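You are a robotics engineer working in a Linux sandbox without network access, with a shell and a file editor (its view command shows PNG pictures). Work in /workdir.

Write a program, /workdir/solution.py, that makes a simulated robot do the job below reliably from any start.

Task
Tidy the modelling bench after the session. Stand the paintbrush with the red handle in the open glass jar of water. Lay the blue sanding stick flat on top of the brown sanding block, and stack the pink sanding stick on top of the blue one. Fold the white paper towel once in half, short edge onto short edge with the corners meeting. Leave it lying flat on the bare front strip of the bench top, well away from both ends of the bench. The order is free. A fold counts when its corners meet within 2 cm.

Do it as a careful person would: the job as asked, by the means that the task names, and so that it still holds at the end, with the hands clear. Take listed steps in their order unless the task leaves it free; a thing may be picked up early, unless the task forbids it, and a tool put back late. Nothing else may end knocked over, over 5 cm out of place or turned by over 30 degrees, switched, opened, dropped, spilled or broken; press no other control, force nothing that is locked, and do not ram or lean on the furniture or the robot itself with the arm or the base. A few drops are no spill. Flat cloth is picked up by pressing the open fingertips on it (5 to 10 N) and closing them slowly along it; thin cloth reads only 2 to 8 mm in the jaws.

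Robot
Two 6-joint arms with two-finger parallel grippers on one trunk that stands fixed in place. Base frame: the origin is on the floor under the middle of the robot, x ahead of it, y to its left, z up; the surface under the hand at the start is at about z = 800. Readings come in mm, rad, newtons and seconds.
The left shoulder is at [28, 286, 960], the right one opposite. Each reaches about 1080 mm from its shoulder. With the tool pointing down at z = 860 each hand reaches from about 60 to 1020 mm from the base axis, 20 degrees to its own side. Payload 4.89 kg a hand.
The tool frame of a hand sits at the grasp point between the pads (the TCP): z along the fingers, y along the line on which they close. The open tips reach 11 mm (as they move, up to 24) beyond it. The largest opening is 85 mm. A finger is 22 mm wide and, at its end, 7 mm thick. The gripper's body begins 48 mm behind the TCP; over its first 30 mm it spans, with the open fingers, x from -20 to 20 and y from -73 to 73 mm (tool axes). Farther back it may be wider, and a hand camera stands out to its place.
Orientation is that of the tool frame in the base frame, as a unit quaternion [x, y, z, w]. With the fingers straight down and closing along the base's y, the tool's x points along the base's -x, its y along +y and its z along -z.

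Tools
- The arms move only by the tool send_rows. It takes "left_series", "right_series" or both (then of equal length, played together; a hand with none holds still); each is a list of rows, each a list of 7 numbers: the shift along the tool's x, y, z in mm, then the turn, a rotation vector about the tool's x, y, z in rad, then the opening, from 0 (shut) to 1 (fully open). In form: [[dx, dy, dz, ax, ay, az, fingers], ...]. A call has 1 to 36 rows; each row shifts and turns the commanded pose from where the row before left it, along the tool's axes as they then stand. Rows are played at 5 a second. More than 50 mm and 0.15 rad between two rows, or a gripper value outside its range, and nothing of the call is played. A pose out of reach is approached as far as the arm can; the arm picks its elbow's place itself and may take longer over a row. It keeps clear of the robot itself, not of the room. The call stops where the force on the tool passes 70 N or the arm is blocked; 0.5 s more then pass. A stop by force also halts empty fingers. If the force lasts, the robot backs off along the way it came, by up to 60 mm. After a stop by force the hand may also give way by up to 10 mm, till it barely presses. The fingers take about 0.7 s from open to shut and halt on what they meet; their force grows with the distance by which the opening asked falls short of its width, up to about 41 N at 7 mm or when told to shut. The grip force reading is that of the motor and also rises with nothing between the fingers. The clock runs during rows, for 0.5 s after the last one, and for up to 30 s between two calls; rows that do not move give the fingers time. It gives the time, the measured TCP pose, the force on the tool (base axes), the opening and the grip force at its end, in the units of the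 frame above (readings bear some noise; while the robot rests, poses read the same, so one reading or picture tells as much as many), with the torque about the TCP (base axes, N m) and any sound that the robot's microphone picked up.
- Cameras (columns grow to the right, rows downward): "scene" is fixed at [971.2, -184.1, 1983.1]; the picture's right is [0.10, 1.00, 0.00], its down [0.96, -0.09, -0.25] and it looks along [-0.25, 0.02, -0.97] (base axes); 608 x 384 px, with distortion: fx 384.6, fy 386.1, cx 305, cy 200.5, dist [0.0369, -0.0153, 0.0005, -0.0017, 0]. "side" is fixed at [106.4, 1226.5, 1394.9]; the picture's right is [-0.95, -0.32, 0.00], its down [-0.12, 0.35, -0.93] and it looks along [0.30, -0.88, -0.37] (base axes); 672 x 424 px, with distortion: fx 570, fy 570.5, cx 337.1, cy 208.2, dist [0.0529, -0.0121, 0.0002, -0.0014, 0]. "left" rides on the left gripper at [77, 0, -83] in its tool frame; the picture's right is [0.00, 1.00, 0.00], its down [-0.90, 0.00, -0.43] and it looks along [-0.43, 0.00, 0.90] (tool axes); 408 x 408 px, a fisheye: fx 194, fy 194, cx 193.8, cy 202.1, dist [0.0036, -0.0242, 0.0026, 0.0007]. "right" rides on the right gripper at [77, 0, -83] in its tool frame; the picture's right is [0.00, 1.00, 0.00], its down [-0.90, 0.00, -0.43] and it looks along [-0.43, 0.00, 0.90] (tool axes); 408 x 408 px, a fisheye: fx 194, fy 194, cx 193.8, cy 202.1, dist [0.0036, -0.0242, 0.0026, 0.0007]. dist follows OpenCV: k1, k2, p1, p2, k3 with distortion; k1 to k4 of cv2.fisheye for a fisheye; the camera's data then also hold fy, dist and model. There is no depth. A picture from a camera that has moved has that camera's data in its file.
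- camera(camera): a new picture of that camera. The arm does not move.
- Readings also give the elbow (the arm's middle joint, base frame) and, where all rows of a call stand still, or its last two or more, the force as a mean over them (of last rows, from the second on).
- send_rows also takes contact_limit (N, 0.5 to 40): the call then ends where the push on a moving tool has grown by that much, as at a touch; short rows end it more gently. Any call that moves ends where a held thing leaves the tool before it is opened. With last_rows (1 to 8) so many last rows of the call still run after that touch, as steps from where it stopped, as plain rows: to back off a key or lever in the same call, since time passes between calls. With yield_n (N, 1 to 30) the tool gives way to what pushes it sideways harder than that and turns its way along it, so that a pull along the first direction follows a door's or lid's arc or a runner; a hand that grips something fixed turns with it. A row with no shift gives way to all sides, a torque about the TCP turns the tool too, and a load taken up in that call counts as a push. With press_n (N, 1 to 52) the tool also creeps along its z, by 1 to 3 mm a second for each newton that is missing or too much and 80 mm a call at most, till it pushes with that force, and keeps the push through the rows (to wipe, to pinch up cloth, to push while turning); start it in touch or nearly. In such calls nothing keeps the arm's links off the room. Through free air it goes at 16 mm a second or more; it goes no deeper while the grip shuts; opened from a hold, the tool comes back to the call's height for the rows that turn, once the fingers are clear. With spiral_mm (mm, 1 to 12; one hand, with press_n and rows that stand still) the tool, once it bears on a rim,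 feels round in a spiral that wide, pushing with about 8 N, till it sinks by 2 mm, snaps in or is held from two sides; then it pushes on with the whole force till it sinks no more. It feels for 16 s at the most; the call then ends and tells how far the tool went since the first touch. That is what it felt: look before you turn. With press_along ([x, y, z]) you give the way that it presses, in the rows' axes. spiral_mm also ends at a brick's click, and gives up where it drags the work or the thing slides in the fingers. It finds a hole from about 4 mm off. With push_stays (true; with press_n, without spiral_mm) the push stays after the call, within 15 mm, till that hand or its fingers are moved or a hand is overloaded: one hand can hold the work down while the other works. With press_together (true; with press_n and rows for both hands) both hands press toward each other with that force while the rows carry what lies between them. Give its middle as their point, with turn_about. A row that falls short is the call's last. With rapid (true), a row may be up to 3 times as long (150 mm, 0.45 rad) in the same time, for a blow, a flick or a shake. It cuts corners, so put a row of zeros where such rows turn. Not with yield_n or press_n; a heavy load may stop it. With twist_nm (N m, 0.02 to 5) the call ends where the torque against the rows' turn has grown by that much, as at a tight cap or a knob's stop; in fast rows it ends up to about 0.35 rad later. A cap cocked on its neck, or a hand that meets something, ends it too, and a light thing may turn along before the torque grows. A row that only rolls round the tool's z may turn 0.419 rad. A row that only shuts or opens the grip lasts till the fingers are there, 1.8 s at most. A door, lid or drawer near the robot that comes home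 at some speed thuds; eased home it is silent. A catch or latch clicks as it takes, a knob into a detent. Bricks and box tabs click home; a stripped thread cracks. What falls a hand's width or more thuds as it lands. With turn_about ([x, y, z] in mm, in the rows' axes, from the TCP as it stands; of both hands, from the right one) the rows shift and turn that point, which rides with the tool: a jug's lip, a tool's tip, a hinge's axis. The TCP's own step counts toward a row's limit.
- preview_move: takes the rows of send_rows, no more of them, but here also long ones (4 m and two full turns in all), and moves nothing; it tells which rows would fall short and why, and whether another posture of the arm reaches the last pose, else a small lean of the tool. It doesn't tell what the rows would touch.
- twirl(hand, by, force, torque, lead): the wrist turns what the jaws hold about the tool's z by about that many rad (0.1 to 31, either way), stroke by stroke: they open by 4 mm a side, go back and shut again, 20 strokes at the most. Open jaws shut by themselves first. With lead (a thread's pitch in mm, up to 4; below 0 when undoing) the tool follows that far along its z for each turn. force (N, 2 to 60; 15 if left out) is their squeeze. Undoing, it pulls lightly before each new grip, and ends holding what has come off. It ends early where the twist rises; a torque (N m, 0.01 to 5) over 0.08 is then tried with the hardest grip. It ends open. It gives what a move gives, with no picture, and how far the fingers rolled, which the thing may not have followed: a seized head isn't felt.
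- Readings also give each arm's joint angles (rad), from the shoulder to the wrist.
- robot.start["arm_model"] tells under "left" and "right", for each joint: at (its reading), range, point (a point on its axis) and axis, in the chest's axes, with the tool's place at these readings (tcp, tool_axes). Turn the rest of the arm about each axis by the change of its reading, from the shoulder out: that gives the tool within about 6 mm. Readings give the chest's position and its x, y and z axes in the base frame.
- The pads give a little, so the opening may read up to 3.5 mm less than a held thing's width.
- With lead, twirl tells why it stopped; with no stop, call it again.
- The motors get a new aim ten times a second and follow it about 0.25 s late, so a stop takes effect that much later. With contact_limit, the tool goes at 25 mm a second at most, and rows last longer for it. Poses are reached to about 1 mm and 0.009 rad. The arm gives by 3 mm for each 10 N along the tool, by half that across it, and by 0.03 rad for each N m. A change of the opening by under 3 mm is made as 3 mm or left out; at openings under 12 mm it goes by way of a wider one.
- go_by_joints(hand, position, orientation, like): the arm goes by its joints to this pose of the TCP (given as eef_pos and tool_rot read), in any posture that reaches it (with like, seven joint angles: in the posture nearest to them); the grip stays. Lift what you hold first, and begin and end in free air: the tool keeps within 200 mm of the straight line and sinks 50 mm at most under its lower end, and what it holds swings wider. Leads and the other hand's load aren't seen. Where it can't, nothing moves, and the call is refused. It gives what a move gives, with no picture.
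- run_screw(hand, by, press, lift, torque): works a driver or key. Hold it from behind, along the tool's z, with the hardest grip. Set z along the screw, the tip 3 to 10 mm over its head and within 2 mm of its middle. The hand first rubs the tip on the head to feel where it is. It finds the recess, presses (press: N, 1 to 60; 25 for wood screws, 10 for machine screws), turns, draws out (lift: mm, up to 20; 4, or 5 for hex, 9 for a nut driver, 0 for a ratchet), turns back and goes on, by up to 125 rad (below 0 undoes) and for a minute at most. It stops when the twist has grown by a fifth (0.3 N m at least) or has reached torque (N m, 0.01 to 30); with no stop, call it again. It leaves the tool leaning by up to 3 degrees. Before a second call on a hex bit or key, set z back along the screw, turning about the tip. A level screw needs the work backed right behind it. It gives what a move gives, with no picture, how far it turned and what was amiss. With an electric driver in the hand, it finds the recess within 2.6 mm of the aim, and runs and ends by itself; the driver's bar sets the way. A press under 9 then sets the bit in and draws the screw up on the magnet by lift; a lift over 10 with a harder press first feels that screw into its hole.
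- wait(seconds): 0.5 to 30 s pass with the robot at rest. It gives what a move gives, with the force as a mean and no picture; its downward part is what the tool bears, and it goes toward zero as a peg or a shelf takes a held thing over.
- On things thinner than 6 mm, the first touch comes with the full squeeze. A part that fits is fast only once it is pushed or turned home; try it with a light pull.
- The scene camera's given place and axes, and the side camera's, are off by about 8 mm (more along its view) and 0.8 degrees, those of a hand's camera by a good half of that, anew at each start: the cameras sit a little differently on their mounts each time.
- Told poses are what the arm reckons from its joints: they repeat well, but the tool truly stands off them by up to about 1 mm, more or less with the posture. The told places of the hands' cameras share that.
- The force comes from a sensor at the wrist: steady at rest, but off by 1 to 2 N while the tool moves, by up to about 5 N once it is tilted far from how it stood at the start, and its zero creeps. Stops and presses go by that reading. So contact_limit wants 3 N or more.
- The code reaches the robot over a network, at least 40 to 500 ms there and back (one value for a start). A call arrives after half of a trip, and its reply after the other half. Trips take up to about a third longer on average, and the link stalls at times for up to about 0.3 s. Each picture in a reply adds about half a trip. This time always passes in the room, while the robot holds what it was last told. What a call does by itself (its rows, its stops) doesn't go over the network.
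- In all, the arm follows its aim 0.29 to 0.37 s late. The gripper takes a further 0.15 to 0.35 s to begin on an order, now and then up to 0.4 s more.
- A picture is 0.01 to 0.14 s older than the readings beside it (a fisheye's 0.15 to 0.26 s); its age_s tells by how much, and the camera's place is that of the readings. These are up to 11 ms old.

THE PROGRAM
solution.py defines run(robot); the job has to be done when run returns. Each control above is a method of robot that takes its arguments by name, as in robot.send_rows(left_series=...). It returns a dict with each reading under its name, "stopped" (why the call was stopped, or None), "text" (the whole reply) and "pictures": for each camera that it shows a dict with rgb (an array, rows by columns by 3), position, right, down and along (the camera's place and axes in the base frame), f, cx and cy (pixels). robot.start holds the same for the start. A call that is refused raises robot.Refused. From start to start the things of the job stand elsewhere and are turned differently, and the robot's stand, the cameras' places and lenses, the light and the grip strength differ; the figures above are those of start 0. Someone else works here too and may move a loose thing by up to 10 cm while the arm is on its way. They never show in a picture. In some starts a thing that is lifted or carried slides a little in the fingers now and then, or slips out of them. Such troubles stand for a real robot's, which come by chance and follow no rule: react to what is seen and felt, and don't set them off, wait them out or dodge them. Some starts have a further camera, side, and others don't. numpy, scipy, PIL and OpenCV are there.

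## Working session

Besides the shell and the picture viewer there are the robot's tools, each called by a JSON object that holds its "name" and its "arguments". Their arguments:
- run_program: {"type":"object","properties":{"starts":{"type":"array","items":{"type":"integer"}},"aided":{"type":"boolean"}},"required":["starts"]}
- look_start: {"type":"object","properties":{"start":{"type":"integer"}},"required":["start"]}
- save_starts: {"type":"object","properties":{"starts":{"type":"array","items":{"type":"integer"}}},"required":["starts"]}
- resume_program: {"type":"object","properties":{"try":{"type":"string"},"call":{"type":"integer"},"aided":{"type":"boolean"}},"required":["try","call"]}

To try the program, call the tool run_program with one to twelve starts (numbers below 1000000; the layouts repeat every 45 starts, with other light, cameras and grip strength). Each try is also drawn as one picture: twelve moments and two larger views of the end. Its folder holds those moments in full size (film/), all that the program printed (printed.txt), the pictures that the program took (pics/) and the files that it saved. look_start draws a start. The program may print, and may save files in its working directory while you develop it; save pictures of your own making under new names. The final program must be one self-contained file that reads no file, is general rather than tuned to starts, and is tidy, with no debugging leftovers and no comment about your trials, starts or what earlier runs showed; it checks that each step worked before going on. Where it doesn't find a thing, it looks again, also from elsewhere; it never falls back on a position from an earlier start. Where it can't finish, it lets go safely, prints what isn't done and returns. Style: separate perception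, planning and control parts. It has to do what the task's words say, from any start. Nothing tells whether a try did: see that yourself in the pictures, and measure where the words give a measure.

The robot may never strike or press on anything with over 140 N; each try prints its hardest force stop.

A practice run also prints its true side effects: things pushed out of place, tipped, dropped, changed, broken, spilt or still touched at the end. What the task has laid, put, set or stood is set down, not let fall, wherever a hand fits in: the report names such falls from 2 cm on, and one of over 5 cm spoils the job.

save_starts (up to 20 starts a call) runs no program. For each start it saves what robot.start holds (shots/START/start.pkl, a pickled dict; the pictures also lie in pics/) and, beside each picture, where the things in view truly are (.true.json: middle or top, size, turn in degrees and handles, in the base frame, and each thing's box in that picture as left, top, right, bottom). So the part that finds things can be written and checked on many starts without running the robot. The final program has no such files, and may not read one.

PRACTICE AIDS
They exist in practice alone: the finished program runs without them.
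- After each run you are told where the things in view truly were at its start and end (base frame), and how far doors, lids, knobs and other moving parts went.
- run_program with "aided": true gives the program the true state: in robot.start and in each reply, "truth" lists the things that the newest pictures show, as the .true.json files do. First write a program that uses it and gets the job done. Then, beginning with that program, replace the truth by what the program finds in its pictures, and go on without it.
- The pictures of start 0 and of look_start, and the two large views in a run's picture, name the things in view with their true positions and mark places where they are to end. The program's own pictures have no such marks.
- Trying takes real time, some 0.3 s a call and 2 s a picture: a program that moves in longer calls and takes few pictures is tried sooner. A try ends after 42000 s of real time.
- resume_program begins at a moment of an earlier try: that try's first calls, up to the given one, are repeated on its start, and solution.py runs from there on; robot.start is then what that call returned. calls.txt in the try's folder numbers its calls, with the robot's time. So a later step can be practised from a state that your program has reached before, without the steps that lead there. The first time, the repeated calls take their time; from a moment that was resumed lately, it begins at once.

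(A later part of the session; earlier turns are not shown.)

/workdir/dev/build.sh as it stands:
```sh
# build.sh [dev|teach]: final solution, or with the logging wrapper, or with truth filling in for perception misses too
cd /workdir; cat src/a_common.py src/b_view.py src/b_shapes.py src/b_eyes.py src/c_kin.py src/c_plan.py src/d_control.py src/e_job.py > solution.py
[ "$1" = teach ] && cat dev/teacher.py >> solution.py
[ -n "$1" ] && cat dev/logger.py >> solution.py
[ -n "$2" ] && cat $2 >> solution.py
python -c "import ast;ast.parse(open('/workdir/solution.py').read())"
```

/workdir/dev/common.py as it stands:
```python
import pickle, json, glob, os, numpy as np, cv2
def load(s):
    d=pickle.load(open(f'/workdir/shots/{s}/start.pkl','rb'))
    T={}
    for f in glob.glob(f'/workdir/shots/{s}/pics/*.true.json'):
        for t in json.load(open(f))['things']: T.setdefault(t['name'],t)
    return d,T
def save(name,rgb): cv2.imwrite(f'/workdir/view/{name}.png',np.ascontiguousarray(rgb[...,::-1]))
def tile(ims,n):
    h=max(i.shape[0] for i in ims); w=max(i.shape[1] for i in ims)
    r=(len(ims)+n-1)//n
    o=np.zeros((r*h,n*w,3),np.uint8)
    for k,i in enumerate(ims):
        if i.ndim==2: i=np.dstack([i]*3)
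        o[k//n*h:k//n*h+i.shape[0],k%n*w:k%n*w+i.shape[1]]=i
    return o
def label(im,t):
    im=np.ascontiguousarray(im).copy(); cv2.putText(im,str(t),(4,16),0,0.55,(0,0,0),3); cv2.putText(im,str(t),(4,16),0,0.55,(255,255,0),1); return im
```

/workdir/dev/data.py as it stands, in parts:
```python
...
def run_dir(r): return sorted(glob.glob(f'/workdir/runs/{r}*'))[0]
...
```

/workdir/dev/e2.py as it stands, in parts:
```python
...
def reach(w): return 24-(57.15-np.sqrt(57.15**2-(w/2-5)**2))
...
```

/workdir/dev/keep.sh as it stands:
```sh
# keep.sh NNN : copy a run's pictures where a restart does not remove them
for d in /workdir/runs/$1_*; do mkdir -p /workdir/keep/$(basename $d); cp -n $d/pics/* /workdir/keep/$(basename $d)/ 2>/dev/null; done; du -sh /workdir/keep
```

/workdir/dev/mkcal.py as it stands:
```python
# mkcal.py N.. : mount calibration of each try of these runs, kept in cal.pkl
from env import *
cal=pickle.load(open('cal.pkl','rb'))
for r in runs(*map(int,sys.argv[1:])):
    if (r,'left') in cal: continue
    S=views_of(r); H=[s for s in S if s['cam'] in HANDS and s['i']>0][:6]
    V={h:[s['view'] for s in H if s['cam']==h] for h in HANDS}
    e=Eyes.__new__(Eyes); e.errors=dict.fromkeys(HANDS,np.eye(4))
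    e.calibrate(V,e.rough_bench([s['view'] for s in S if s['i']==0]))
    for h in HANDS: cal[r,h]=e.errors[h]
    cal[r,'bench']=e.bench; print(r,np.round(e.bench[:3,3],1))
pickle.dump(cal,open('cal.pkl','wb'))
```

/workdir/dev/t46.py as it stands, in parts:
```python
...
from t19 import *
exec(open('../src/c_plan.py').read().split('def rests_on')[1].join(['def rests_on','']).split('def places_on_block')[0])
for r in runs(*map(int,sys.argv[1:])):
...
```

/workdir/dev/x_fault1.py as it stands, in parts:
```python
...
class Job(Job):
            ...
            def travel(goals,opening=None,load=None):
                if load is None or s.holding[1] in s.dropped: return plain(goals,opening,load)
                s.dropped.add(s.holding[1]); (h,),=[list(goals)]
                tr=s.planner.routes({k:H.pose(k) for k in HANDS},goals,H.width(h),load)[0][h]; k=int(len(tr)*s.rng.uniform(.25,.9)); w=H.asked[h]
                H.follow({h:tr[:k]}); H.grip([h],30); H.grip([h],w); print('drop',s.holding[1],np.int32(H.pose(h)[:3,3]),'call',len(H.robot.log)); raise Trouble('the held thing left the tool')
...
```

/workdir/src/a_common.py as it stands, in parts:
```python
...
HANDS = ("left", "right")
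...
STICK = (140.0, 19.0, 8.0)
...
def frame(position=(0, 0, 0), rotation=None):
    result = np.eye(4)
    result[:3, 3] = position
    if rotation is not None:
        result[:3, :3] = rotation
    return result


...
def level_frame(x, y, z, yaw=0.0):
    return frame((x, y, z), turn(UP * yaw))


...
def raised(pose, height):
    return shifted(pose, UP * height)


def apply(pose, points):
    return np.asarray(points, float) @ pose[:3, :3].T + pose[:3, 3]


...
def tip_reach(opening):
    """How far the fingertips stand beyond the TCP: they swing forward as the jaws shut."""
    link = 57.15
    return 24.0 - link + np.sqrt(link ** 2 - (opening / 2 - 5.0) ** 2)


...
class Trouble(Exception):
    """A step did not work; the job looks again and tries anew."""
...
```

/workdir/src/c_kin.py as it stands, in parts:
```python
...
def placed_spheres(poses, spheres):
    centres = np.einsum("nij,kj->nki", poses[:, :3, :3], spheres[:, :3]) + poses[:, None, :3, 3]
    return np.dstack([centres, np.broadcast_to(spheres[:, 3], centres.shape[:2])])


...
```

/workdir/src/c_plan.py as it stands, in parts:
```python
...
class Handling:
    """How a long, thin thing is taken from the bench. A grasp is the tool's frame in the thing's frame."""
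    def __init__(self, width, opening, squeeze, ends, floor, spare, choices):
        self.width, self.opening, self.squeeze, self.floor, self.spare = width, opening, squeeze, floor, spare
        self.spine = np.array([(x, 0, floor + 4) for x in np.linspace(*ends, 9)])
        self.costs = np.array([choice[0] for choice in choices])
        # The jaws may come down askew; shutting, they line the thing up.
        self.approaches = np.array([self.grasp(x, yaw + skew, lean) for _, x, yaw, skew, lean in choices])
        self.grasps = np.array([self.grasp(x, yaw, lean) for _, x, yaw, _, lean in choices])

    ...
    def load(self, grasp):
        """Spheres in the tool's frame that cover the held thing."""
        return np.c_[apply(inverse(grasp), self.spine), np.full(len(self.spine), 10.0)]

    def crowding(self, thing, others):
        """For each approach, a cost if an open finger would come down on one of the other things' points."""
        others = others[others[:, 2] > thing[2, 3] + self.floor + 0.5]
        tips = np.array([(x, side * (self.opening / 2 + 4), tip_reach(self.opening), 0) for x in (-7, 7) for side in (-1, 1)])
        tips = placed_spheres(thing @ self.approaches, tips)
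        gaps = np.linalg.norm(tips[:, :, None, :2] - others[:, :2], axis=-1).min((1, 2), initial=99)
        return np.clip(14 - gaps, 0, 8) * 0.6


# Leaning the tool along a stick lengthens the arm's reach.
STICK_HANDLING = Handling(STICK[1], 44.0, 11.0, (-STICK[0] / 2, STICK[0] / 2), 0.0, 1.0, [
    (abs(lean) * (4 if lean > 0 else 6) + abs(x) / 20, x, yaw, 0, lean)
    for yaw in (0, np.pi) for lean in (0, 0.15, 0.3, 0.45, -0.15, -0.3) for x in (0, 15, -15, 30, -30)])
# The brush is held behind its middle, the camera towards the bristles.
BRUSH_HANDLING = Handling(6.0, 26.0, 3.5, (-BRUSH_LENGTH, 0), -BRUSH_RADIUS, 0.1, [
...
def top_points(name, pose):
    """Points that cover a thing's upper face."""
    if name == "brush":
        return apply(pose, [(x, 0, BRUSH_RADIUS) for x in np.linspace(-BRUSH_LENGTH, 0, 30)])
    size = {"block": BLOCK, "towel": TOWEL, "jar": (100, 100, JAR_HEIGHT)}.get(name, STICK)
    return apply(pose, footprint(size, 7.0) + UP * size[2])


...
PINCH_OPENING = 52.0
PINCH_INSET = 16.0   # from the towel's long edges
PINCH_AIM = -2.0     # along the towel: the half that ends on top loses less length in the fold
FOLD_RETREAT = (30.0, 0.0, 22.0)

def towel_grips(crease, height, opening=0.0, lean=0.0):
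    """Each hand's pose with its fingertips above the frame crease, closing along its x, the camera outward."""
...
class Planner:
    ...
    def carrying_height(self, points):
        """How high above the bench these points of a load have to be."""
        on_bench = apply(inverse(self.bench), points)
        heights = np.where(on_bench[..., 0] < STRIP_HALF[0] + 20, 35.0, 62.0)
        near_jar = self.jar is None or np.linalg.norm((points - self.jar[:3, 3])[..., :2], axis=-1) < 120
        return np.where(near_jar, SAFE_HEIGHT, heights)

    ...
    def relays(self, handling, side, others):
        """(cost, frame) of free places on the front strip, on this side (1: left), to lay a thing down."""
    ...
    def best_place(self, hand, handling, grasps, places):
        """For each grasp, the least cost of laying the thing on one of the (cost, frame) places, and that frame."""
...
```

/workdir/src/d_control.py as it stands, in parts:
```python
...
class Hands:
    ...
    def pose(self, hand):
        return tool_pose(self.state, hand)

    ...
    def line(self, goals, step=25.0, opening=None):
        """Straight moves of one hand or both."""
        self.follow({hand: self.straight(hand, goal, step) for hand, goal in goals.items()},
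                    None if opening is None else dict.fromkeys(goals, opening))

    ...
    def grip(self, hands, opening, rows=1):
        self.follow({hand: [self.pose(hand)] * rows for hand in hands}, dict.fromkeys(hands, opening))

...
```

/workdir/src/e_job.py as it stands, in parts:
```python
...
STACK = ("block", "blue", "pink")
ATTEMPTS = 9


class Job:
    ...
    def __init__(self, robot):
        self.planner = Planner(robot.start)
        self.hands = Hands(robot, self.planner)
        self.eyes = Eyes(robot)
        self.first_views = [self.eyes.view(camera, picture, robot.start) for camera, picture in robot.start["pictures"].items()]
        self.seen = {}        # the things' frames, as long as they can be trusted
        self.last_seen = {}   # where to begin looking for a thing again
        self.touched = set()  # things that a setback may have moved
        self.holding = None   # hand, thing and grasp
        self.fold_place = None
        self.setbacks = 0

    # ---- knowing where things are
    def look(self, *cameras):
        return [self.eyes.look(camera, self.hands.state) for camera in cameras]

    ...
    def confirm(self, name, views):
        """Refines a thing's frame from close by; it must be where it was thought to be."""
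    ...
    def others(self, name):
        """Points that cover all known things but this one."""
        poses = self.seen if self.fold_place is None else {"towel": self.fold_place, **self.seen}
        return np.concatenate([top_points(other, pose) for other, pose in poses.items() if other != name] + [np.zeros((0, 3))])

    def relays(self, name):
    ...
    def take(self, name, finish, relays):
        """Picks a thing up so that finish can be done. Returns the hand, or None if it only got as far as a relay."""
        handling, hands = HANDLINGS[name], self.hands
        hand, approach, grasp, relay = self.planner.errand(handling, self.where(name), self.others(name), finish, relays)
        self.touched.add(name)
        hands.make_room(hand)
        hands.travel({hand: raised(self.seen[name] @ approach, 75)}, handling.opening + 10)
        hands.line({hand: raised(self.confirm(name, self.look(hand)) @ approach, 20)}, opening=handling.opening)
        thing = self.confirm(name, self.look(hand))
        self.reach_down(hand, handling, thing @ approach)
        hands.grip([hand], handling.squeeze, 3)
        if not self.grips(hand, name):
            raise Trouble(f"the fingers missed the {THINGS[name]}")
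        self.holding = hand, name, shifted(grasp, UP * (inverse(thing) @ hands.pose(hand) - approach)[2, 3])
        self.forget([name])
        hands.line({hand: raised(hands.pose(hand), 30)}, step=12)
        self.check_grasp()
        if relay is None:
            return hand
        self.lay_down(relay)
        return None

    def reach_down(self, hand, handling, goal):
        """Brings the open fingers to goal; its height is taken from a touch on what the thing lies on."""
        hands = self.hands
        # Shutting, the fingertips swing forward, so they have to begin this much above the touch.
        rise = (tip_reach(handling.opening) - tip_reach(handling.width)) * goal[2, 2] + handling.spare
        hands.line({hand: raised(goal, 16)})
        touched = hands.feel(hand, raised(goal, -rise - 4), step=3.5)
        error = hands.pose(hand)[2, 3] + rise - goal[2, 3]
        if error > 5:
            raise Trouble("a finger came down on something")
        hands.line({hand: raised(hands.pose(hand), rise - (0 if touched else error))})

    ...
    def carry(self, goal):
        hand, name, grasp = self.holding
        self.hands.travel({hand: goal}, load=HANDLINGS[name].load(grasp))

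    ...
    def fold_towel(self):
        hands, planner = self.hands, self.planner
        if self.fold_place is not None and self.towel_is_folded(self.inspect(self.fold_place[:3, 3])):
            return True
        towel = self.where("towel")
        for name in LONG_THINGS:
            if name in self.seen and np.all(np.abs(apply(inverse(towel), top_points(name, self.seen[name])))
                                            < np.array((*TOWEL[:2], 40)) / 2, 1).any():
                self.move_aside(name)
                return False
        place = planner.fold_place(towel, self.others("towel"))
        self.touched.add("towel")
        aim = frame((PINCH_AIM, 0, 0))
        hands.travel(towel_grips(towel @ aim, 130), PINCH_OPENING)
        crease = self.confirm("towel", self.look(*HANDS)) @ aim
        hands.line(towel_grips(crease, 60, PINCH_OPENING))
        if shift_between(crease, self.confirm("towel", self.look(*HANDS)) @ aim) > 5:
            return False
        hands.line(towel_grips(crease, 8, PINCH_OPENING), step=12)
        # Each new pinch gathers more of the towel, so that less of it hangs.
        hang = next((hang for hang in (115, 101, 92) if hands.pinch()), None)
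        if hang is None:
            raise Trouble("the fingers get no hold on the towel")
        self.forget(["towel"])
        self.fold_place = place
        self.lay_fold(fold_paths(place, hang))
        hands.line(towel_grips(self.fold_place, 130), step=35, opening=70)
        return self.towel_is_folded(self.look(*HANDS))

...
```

View /workdir/view/a.png

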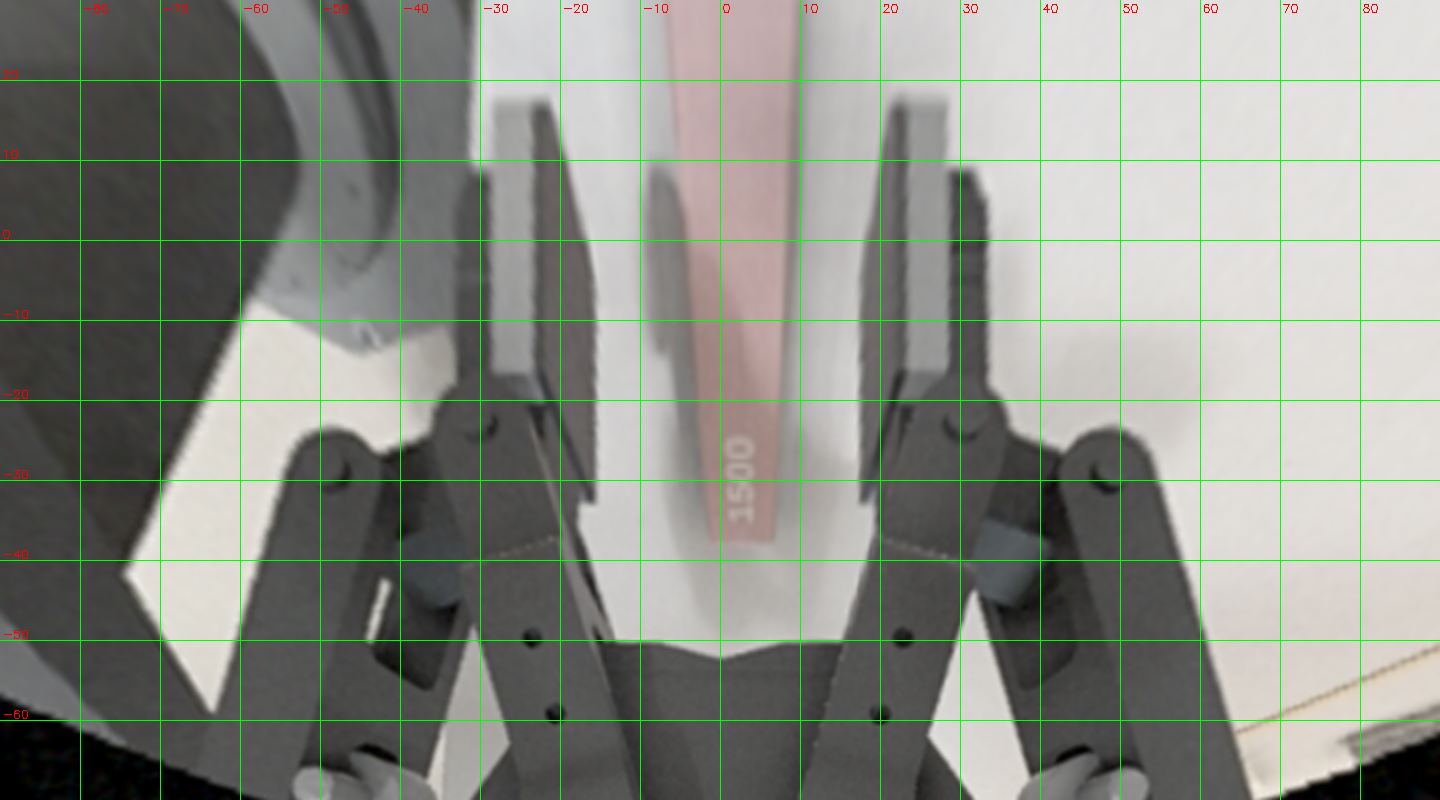

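```bash
cd /workdir; python - <<'E'
def edit(p,*pairs):
    s=open(p).read()
    for a,b in pairs:
        assert s.count(a)==1,(p,a,s.count(a))
        s=s.replace(a,b)
    open(p,'w').write(s)
edit('src/c_plan.py',
('''        self.costs = np.array([choice[0] for choice in choices])
''','''        self.fingertips = np.array([(x, side * (opening / 2 + y), tip_reach(opening), 0)
                                    for x in (-9, 0, 9) for y in (3, 10) for side in (-1, 1)])
        self.costs = np.array([choice[0] for choice in choices])
'''),
('''        tips = np.array([(x, side * (self.opening / 2 + 4), tip_reach(self.opening), 0) for x in (-7, 7) for side in (-1, 1)])
        tips = placed_spheres(thing @ self.approaches, tips)
        gaps = np.linalg.norm(tips[:, :, None, :2] - others[:, :2], axis=-1).min((1, 2), initial=99)
        return np.clip(14 - gaps, 0, 8) * 0.6
''','''        tips = placed_spheres(thing @ self.approaches, self.fingertips)
        gaps = np.linalg.norm(tips[:, :, None, :2] - others[:, :2], axis=-1).min(2, initial=99)
        return np.clip(9 - gaps, 0, 6).sum(1) * 0.35
'''),
('''# Leaning the tool along a stick lengthens the arm's reach.
STICK_HANDLING = Handling(STICK[1], 44.0, 11.0, (-STICK[0] / 2, STICK[0] / 2), 0.0, 1.0, [
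    (abs(lean) * (4 if lean > 0 else 6) + abs(x) / 20, x, yaw, 0, lean)
    for yaw in (0, np.pi) for lean in (0, 0.15, 0.3, 0.45, -0.15, -0.3) for x in (0, 15, -15, 30, -30)])
''','''# Leaning the tool along a stick lengthens the arm's reach. Taken by its end, it has to point towards the camera.
STICK_HANDLING = Handling(STICK[1], 32.0, 11.0, (-STICK[0] / 2, STICK[0] / 2), 0.0, 1.0, [
    (abs(lean) * (4 if lean > 0 else 6) + abs(x) / 20 + 2 * (x < -30), x * np.cos(yaw), yaw, 0, lean)
    for yaw in (0, np.pi) for lean in (0, 0.15, 0.3, 0.45, -0.15, -0.3) for x in (0, 15, -15, 30, -30, -44, -57)])
'''),
('''PINCH_AIM = -2.0     # along the towel: the half that ends on top loses less length in the fold
''','''# The half that ends on top loses less length in the fold, and the towel creases slightly askew of the two pinches.
PINCH_AIM = level_frame(-2.0, 0, 0, 0.017)
'''))
edit('src/e_job.py',
('''        self.holding = None   # hand, thing and grasp
''','''        self.snags = []       # points at which the fingers have come down on something
        self.holding = None   # hand, thing and grasp
'''),
('''        """Points that cover all known things but this one."""
        poses = self.seen if self.fold_place is None else {"towel": self.fold_place, **self.seen}
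        return np.concatenate([top_points(other, pose) for other, pose in poses.items() if other != name] + [np.zeros((0, 3))])
''','''        """Points that cover all that is known to lie on the bench, but for this thing."""
        poses = self.seen if self.fold_place is None else {"towel": self.fold_place, **self.seen}
        tops = [top_points(other, pose) for other, pose in poses.items() if other != name]
        return np.concatenate([*tops, *self.snags, np.zeros((0, 3))])
'''),
('''        hands.travel({hand: raised(self.seen[name] @ approach, 75)}, handling.opening + 10)
        hands.line({hand: raised(self.confirm(name, self.look(hand)) @ approach, 20)}, opening=handling.opening)
''','''        hands.travel({hand: raised(self.seen[name] @ approach, 75)}, handling.opening + 20)
        hands.line({hand: raised(self.confirm(name, self.look(hand)) @ approach, HOVER)}, opening=handling.opening)
'''),
('''        hands.line({hand: raised(goal, 16)})
''','''        hands.line({hand: raised(goal, HOVER - 3)})
'''),
('''        if error > 5:
''','''        if error > 5:
            self.snags.append(apply(hands.pose(hand), handling.fingertips[:, :3]))
'''),
('''ATTEMPTS = 9
''','''HOVER = 42.0  # below this height over a grasp, the fingers feel their way down
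ATTEMPTS = 12
'''),
('''        aim = frame((PINCH_AIM, 0, 0))
        hands.travel(towel_grips(towel @ aim, 130), PINCH_OPENING)
        crease = self.confirm("towel", self.look(*HANDS)) @ aim
''','''        hands.travel(towel_grips(towel @ PINCH_AIM, 130), PINCH_OPENING)
        crease = self.confirm("towel", self.look(*HANDS)) @ PINCH_AIM
'''),
('self.confirm("towel", self.look(*HANDS)) @ aim) > 5','self.confirm("towel", self.look(*HANDS)) @ PINCH_AIM) > 5'),
('''        self.setbacks = 0
        for _ in''','''        self.setbacks, self.snags = 0, []
        for _ in'''))
E
grep -n "PINCH_AIM\|STICK_HANDLING.opening\|handling.opening" src/*.py dev/f*.py dev/x_f*.py | cut -c1-170; cat dev/x_fault1.py
```

```text
src/c_plan.py:97:PINCH_AIM = level_frame(-2.0, 0, 0, 0.017)
src/c_plan.py:292:            return by_hand(lambda hand: self.visit_penalty(hand, place @ handling.approaches, handling.opening)) + handling.costs
src/c_plan.py:300:            lay = by_hand(lambda hand: self.visit_penalty(hand, relay @ handling.grasps, handling.opening))
src/c_plan.py:326:        costs = self.visit_penalty(hand, frames[None] @ np.asarray(grasps)[:, None], handling.opening)
src/e_job.py:145:        hands.travel({hand: raised(self.seen[name] @ approach, 75)}, handling.opening + 20)
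src/e_job.py:146:        hands.line({hand: raised(self.confirm(name, self.look(hand)) @ approach, HOVER)}, opening=handling.opening)
src/e_job.py:165:        rise = (tip_reach(handling.opening) - tip_reach(handling.width)) * goal[2, 2] + handling.spare
src/e_job.py:279:        hands.travel(towel_grips(towel @ PINCH_AIM, 130), PINCH_OPENING)
src/e_job.py:280:        crease = self.confirm("towel", self.look(*HANDS)) @ PINCH_AIM
src/e_job.py:282:        if shift_between(crease, self.confirm("towel", self.look(*HANDS)) @ PINCH_AIM) > 5:

_CAP=400
class Job(Job):
    def survey(s):
        ok=super().survey(); s.mode=int(abs(s.hands.robot.start['right_eef_pos'][1])*10)%2 if _MODE is None else _MODE
        s.rng=np.random.default_rng(int(abs(s.hands.robot.start['pictures']['scene']['position'][0])*10)); s.dropped=set()
        if s.mode==0:
            for n in list(s.seen):
                a=s.rng.uniform(0,6.28); d=s.rng.uniform(25,100)*np.array([np.cos(a),np.sin(a),0])
                s.note(n,shifted(s.seen[n],d)); print('shift',n,np.int32(d[:2]),end='; ')
            print()
        else:
            H=s.hands; plain=H.travel
            def travel(goals,opening=None,load=None):
                if load is None or s.holding[1] in s.dropped: return plain(goals,opening,load)
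                s.dropped.add(s.holding[1]); (h,),=[list(goals)]
                tr=s.planner.routes({k:H.pose(k) for k in HANDS},goals,H.width(h),load)[0][h]; k=int(len(tr)*s.rng.uniform(.25,.9)); w=H.asked[h]
                H.follow({h:tr[:k]}); H.grip([h],30); H.grip([h],w); print('drop',s.holding[1],np.int32(H.pose(h)[:3,3]),'call',len(H.robot.log)); raise Trouble('the held thing left the tool')
            H.travel=travel
        return ok
    def recover(s):
        print('   at call',len(s.hands.robot.log)-1); super().recover()
_MODE=1
```

```bash
cd /workdir; cat > dev/x_fault2.py <<'E'

_CAP=420
class Job(Job):
    dropped=None
    def stack(s,name,base,places_on):
        if s.dropped is None:
            s.dropped=set(); s.rng=np.random.default_rng(int(abs(s.hands.robot.start['pictures']['scene']['position'][0])*10))
        if name in s.dropped: return super().stack(name,base,places_on)
        H=s.hands; B=s.seen['block']; gap=s.rng.uniform(4,22); side=s.rng.choice([-1,1])
        places=[(0.,B@level_frame(s.rng.uniform(-25,25),side*(40.5+gap),36,y+s.rng.uniform(-.08,.08))) for y in(0,np.pi)]
        hand=s.take(name,lambda h,g:s.planner.best_place(h,STICK_HANDLING,g,places)[0],s.relays(name))
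        if hand is None: return False
        s.dropped.add(name); place=s.planner.best_place(hand,STICK_HANDLING,[s.holding[2]],places)[1][0]
        s.carry(raised(place@s.holding[2],30)); H.line({hand:place@s.holding[2]}); w=H.asked[hand]
        H.grip([hand],30); H.line({hand:raised(H.pose(hand),40)}); H.grip([hand],w); print('drop',name,round(gap),'call',len(H.robot.log)); raise Trouble('the held thing left the tool')
    def recover(s):
        print('   at call',len(s.hands.robot.log)-1); super().recover()
    def fold_towel(s): return True
    def stand_brush(s): return True
E
sh dev/build.sh; cd dev; export OMP_NUM_THREADS=1 OPENBLAS_NUM_THREADS=1; (timeout 560 python fake.py $(seq 0 2 44) > /tmp/fake.txt 2>&1 &) ; timeout 560 python fake.py $(seq 1 2 44) > /tmp/fake2.txt 2>&1; sleep 20; cat /tmp/fake.txt /tmp/fake2.txt | grep -c tidy;  cat /tmp/fake.txt /tmp/fake2.txt | grep -v "tidy" | head; head -4 /tmp/fake.txt | cut -c1-200; cd ..; sh dev/build.sh dev dev/x_fault2.py
```

```text
45
0 1.9s sim 219s pics 45 blR piL piR brR The bench is tidy.
2 2.6s sim 181s pics 40 blR piR brR The bench is tidy.
4 2.6s sim 230s pics 45 blR piL piR brR The bench is tidy.
6 1.6s sim 195s pics 40 blR piR brR The bench is tidy.
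```

{"name": "run_program", "arguments": {"starts": [3031,3032,3033,3035], "aided": true}}

```text
start 3031: the program ran to its end; ended at 291 s after 123 calls; force stops 0; side effects: none; picture: runs/026_start3031/film.png
truly, at the start (base frame, mm): wide brush middle [733.0, -292.0, 804.0], turned 94.0 degrees; rinse jar middle [627.0, -486.0, 837.0], turned -5.0 degrees; medium sanding stick middle [720.0, 316.0, 804.0], turned 75.0 degrees; coarse sanding block middle [850.0, -202.0, 817.0], turned -20.0 degrees; fine sanding stick middle [498.0, 286.0, 804.0], turned -40.0 degrees; paper towel middle [620.0, 0.0, 801.0], its own corners [[486.0, -86.0, 803.0], [764.0, -69.0, 804.0], [755.0, 86.0, 800.0], [476.0, 68.0, 803.0]], 100% lying open; bench front top [595.0, -50.0, 800.0], turned -90.0 degrees; twin booster model middle [853.0, 46.0, 818.0], turned -126.0 degrees; unpainted model wing middle [800.0, 375.0, 802.0], turned -95.0 degrees; black clamp handle middle [875.0, 305.0, 807.0], turned to -0.0 degrees (shut 0.0, open 40.0); spring clamp middle [887.0, 317.0, 807.0], turned -52.0 degrees; curled sandpaper middle [910.0, 23.0, 804.0], its own corners [[910.0, 52.0, 802.0], [884.0, 12.0, 802.0], [911.0, -6.0, 802.0], [937.0, 35.0, 802.0]], 100% lying open
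truly, at the end (base frame, mm): wide brush middle [733.0, -292.0, 804.0], turned 94.0 degrees; rinse jar middle [627.0, -486.0, 837.0], turned -5.0 degrees; medium sanding stick middle [850.0, -203.0, 836.0], turned 160.0 degrees; coarse sanding block middle [851.0, -202.0, 817.0], turned -20.0 degrees; fine sanding stick middle [850.0, -202.0, 844.0], turned -20.0 degrees; paper towel middle [620.0, 0.0, 801.0], its own corners [[486.0, -86.0, 803.0], [764.0, -69.0, 804.0], [755.0, 86.0, 800.0], [476.0, 68.0, 803.0]], 100% lying open; bench front top [595.0, -50.0, 800.0], turned -90.0 degrees; vice screw bar middle [445.0, -840.0, 846.0], turned to 0.0 degrees (shut 0.0, open 200.0); vice jaw middle [532.0, -840.0, 850.0], slid to 0.0 (shut 0.0, open 80.0)
truly, parts that move: black clamp handle turns from 0 (shut) to 40 (open) degrees: -0 at the start, -0 to -0 on the way, -0 at the end; booth fan switch turns from -13 (shut) to 13 (open) degrees: -13 at the start, -13 to -13 on the way, -13 at the end; booth light switch turns from -13 (shut) to 13 (open) degrees: -13 at the start, -13 to -13 on the way, -13 at the end; vice screw bar turns from 0 (shut) to 200 (open) degrees: 0 at the start, 0 to 0 on the way, 0 at the end; vice jaw slides from 0 (shut) to 80 (open) mm: 0 at the start, 0 to 0 on the way, 0 at the end; shaker switch turns from -13 (shut) to 13 (open) degrees: -13 at the start, -13 to -13 on the way, -13 at the end
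drop blue 5 call 47
Setback: the held thing left the tool
   at call 46
drop pink 20 call 88
Setback: the held thing left the tool
   at call 87
The bench is tidy.
real 969 cpu 35

start 3032: the program ran to its end; ended at 317 s after 149 calls; force stops 0; side effects: none; picture: runs/026_start3032/film.png
truly, at the start (base frame, mm): wide brush middle [593.0, -401.0, 804.0], turned 21.0 degrees; rinse jar middle [492.0, -159.0, 837.0], turned -130.0 degrees; medium sanding stick middle [700.0, 400.0, 804.0], turned -132.0 degrees; coarse sanding block middle [864.0, -177.0, 817.0], turned -20.0 degrees; fine sanding stick middle [522.0, 345.0, 804.0], turned -102.0 degrees; paper towel middle [620.0, 0.0, 801.0], its own corners [[486.0, -86.0, 803.0], [764.0, -69.0, 804.0], [755.0, 86.0, 800.0], [476.0, 69.0, 803.0]], 100% lying open; bench front top [595.0, -50.0, 800.0], turned -90.0 degrees
truly, at the end (base frame, mm): wide brush middle [593.0, -401.0, 804.0], turned 21.0 degrees; rinse jar middle [492.0, -159.0, 837.0], turned -130.0 degrees; medium sanding stick middle [939.0, -126.0, 836.0], turned 159.0 degrees; coarse sanding block middle [942.0, -127.0, 817.0], turned -20.0 degrees; fine sanding stick middle [940.0, -128.0, 844.0], turned 159.0 degrees; paper towel middle [620.0, 0.0, 801.0], its own corners [[486.0, -86.0, 803.0], [764.0, -69.0, 804.0], [755.0, 86.0, 800.0], [476.0, 69.0, 803.0]], 100% lying open; bench front top [595.0, -50.0, 800.0], turned -90.0 degrees; paint shaker plug middle [600.0, 803.0, 880.0], turned 0.0 degrees; vice screw bar middle [445.0, -840.0, 846.0], turned to 0.0 degrees (shut 0.0, open 200.0); vice jaw middle [532.0, -840.0, 850.0], slid to 0.0 (shut 0.0, open 80.0)
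truly, parts that move: black clamp handle turns from 0 (shut) to 40 (open) degrees: -0 at the start, -0 to -0 on the way, -0 at the end; booth fan switch turns from -13 (shut) to 13 (open) degrees: -13 at the start, -13 to -13 on the way, -13 at the end; booth light switch turns from -13 (shut) to 13 (open) degrees: -13 at the start, -13 to -13 on the way, -13 at the end; vice screw bar turns from 0 (shut) to 200 (open) degrees: 0 at the start, 0 to 0 on the way, 0 at the end; shaker switch turns from -13 (shut) to 13 (open) degrees: -13 at the start, -13 to -13 on the way, -13 at the end; vice jaw slides from 0 (shut) to 80 (open) mm: 0 at the start, 0 to 0 on the way, 0 at the end
drop blue 19 call 47
Setback: the held thing left the tool
   at call 46
Setback: the sanding block is not where it was
   at call 65
drop pink 13 call 114
Setback: the held thing left the tool
   at call 113
The bench is tidy.
real 1152 cpu 35

start 3033: the program ran to its end; ended at 269 s after 129 calls; force stops 0; side effects: none; picture: runs/026_start3033/film.png
truly, at the start (base frame, mm): wide brush middle [652.0, -205.0, 804.0], turned 14.0 degrees; rinse jar middle [520.0, -421.0, 837.0], turned 49.0 degrees; medium sanding stick middle [514.0, 342.0, 804.0], turned -28.0 degrees; coarse sanding block middle [972.0, -189.0, 817.0], turned -160.0 degrees; fine sanding stick middle [490.0, 134.0, 804.0], turned -64.0 degrees; paper towel middle [620.0, -1.0, 801.0], its own corners [[486.0, -87.0, 803.0], [764.0, -69.0, 804.0], [754.0, 86.0, 800.0], [476.0, 67.0, 803.0]], 100% lying open; bench front top [595.0, -50.0, 800.0], turned -90.0 degrees; twin booster model middle [853.0, 46.0, 818.0], turned -126.0 degrees; display base middle [830.0, -325.0, 810.0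], turned -90.0 degrees
truly, at the end (base frame, mm): wide brush middle [652.0, -205.0, 804.0], turned 14.0 degrees; rinse jar middle [520.0, -421.0, 837.0], turned 49.0 degrees; medium sanding stick middle [975.0, -193.0, 836.0], turned 15.0 degrees; coarse sanding block middle [973.0, -193.0, 817.0], turned -164.0 degrees; fine sanding stick middle [978.0, -194.0, 844.0], turned -164.0 degrees; paper towel middle [620.0, -1.0, 801.0], its own corners [[486.0, -87.0, 803.0], [764.0, -69.0, 804.0], [754.0, 86.0, 800.0], [476.0, 67.0, 803.0]], 100% lying open; bench front top [595.0, -50.0, 800.0], turned -90.0 degrees; vice screw bar middle [445.0, -840.0, 846.0], turned to 0.0 degrees (shut 0.0, open 200.0); vice jaw middle [532.0, -840.0, 850.0], slid to 0.0 (shut 0.0, open 80.0)
truly, parts that move: black clamp handle turns from 0 (shut) to 40 (open) degrees: -0 at the start, -0 to -0 on the way, -0 at the end; booth fan switch turns from -13 (shut) to 13 (open) degrees: -13 at the start, -13 to -13 on the way, -13 at the end; booth light switch turns from -13 (shut) to 13 (open) degrees: -13 at the start, -13 to -13 on the way, -13 at the end; vice screw bar turns from 0 (shut) to 200 (open) degrees: 0 at the start, 0 to 0 on the way, 0 at the end; vice jaw slides from 0 (shut) to 80 (open) mm: 0 at the start, 0 to 0 on the way, 0 at the end; shaker switch turns from -13 (shut) to 13 (open) degrees: -13 at the start, -13 to -13 on the way, -13 at the end; daylight lamp switch turns from -13 (shut) to 13 (open) degrees: 13 at the start, 13 to 13 on the way, 13 at the end
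drop blue 21 call 48
Setback: the held thing left the tool
   at call 47
drop pink 6 call 90
Setback: the held thing left the tool
   at call 89
The bench is tidy.
real 899 cpu 37

start 3035: the program ran to its end; ended at 251 s after 112 calls; force stops 0; side effects: none; picture: runs/026_start3035/film.png
truly, at the start (base frame, mm): wide brush middle [517.0, -351.0, 804.0], turned -49.0 degrees; rinse jar middle [687.0, -419.0, 837.0], turned -142.0 degrees; medium sanding stick middle [595.0, 187.0, 804.0], turned 52.0 degrees; coarse sanding block middle [1038.0, -243.0, 817.0], turned 146.0 degrees; fine sanding stick middle [699.0, 295.0, 804.0], turned 107.0 degrees; paper towel middle [620.0, -50.0, 801.0], its own corners [[486.0, -136.0, 803.0], [764.0, -119.0, 804.0], [755.0, 36.0, 800.0], [476.0, 19.0, 803.0]], 100% lying open; bench front top [595.0, -100.0, 800.0], turned -90.0 degrees; unpainted model wing middle [800.0, 325.0, 802.0], turned -95.0 degrees; twin booster model middle [853.0, -3.0, 818.0], turned -126.0 degrees
truly, at the end (base frame, mm): wide brush middle [517.0, -351.0, 804.0], turned -49.0 degrees; rinse jar middle [687.0, -419.0, 837.0], turned -142.0 degrees; medium sanding stick middle [1039.0, -240.0, 836.0], turned -21.0 degrees; coarse sanding block middle [1039.0, -242.0, 817.0], turned 145.0 degrees; fine sanding stick middle [1039.0, -240.0, 844.0], turned -21.0 degrees; paper towel middle [620.0, -50.0, 801.0], its own corners [[486.0, -136.0, 803.0], [764.0, -119.0, 804.0], [755.0, 36.0, 800.0], [476.0, 19.0, 803.0]], 100% lying open; bench front top [595.0, -100.0, 800.0], turned -90.0 degrees; paint shaker plug middle [600.0, 753.0, 880.0], turned 0.0 degrees; reflector lamp plug middle [715.0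, 753.0, 880.0], turned 0.0 degrees; paint shaker cord middle [716.0, 654.0, 807.0]; vice screw bar middle [445.0, -890.0, 846.0], turned to 0.0 degrees (shut 0.0, open 200.0); vice jaw middle [532.0, -890.0, 850.0], slid to 0.0 (shut 0.0, open 80.0)
truly, parts that move: black clamp handle turns from 0 (shut) to 40 (open) degrees: -0 at the start, -0 to -0 on the way, -0 at the end; booth fan switch turns from -13 (shut) to 13 (open) degrees: -13 at the start, -13 to -13 on the way, -13 at the end; booth light switch turns from -13 (shut) to 13 (open) degrees: -13 at the start, -13 to -13 on the way, -13 at the end; daylight lamp switch turns from -13 (shut) to 13 (open) degrees: 13 at the start, 13 to 13 on the way, 13 at the end; vice screw bar turns from 0 (shut) to 200 (open) degrees: 0 at the start, 0 to 0 on the way, 0 at the end; vice jaw slides from 0 (shut) to 80 (open) mm: 0 at the start, 0 to 0 on the way, 0 at the end
drop blue 19 call 30
Setback: the held thing left the tool
   at call 29
Setback: no hand can take it there
   at call 55
Setback: no hand can take it there
   at call 57
drop pink 12 call 73
Setback: the held thing left the tool
   at call 72
The bench is tidy.
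real 840 cpu 36
```

```bash
cd /workdir; sh dev/keep.sh 026 >/dev/null; cd dev; python mkcal.py 26; python - <<'E'
from raw import *
for r,names,lo,hi in(('026_start3032',('block',),40,75),('026_start3035',('blue','block'),28,66)):
    L=pickle.load(open(run_dir(r)+'/log.pkl','rb')); last={}
    for i,(n,kw,rep) in enumerate(L):
        for t in rep.get('truth',[]):
            for k in names:
                if t['name']==NAMES[k]:
                    c=(*np.round(t['centre']),t['yaw'],t['tilt'])
                    if last.get(k) is None or np.abs(np.array(c)-last[k]).max()>2: print(r[9:],i,n,k,np.int32(c)); last[k]=np.array(c)
    print(' '.join(f"{i}:{n[0]}"+(','.join(str(int(x)) for x in rep['right_eef_pos'])+f"w{rep['right_grip_width']:.0f}" if 'right_eef_pos' in rep else '') for i,(n,kw,rep) in enumerate(L) if lo<=i<=hi))
E
```

```text
026_start3031 [594.5 -50.2 800. ]
026_start3032 [595.3 -50.7 800. ]
026_start3033 [595.7 -51.3 800. ]
026_start3035 [596.  -98.8 800. ]
3032 0 start block [ 864 -177  817  -20    0]
3032 56 send_rows block [ 938 -130  817  -20    0]
3032 57 camera block [ 941 -127  817  -20    0]
40:s594,170,855w16 41:c 42:s837,-232,894w16 43:s838,-230,864w16 44:s838,-230,864w30 45:s838,-230,904w30 46:s838,-230,904w11 47:s838,-230,904w35 48:s838,-230,949w35 49:s838,-230,994w60 50:s855,-212,993w83 51:c 52:s844,-254,993w83 53:c 54:s851,-235,900w52 55:c 56:s851,-235,867w32 57:c 58:s851,-235,864w32 59:s850,-235,825w32 60:s850,-235,827w32 61:s850,-235,828w16 62:s851,-235,857w16 63:c 64:s822,-230,915w16 65:c 66:s580,169,852w16 67:s580,169,841w16 68:s580,169,826w16 69:s580,169,826w34 70:s580,169,897w61 71:c 72:s580,169,941w61 73:s581,169,986w61 74:s876,-164,994w85 75:c
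3035 0 start blue [595 187 804  52   0]
3035 0 start block [1038 -243  817  146    0]
3035 22 send_rows blue [594 187 833  52   0]
3035 24 send_rows blue [ 952 -295  875  -50    1]
3035 25 send_rows blue [1004 -292  871  -35    0]
3035 26 send_rows blue [1005 -292  842  -35    0]
3035 27 send_rows blue [1005 -292  806  -35    2]
3035 45 send_rows blue [1004 -292  836  -35    1]
3035 47 send_rows blue [ 986 -291  893  -20    0]
3035 49 send_rows blue [1038 -241  863  -21    1]
3035 51 send_rows blue [1038 -240  852  -21    1]
3035 52 send_rows blue [1039 -240  836  -21    0]
28:s996,-285,906w30 29:s996,-285,906w11 30:s996,-285,906w35 31:s980,-274,947w35 32:s980,-274,992w60 33:s1010,-282,990w85 34:c 35:s947,-303,990w85 36:c 37:s982,-275,902w52 38:c 39:s983,-276,869w32 40:c 41:s982,-276,865w32 42:s983,-276,828w32 43:s982,-276,830w32 44:s982,-276,830w16 45:s982,-276,860w16 46:c 47:s961,-281,916w16 48:c 49:s1013,-230,887w16 50:c 51:s1013,-230,876w16 52:s1014,-230,859w16 53:s1014,-230,859w34 54:s1014,-230,929w60 55:c 56:s996,-223,969w60 57:s996,-223,1014w60 58:s709,255,900w52 59:c 60:s710,257,869w32 61:c 62:s710,256,866w32 63:s710,256,826w32 64:s710,257,828w32 65:s710,257,828w16 66:s710,257,858w16
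```

```bash
cd /workdir; python - <<'E'
p='src/c_plan.py'; s=open(p).read()
a='''        near_jar = self.jar is None or np.linalg.norm((points - self.jar[:3, 3])[..., :2], axis=-1) < 120
'''
b='''        # The jar gets a wide berth, since someone may have moved it.
        near_jar = self.jar is None or np.linalg.norm((points - self.jar[:3, 3])[..., :2], axis=-1) < 170
'''
assert a in s; open(p,'w').write(s.replace(a,b))
E
sh dev/build.sh; cp solution.py versions/v3.py
cd dev; python fake.py 0 17 25 26 | cut -c1-120
```

```text
0 2.0s sim 219s pics 45 blR piL piR brR The bench is tidy.
17 2.3s sim 225s pics 45 blL blR piR brR The bench is tidy.
25 2.0s sim 189s pics 40 blL piL brR The bench is tidy.
26 1.9s sim 201s pics 45 blL piL brR brR The bench is tidy.
```

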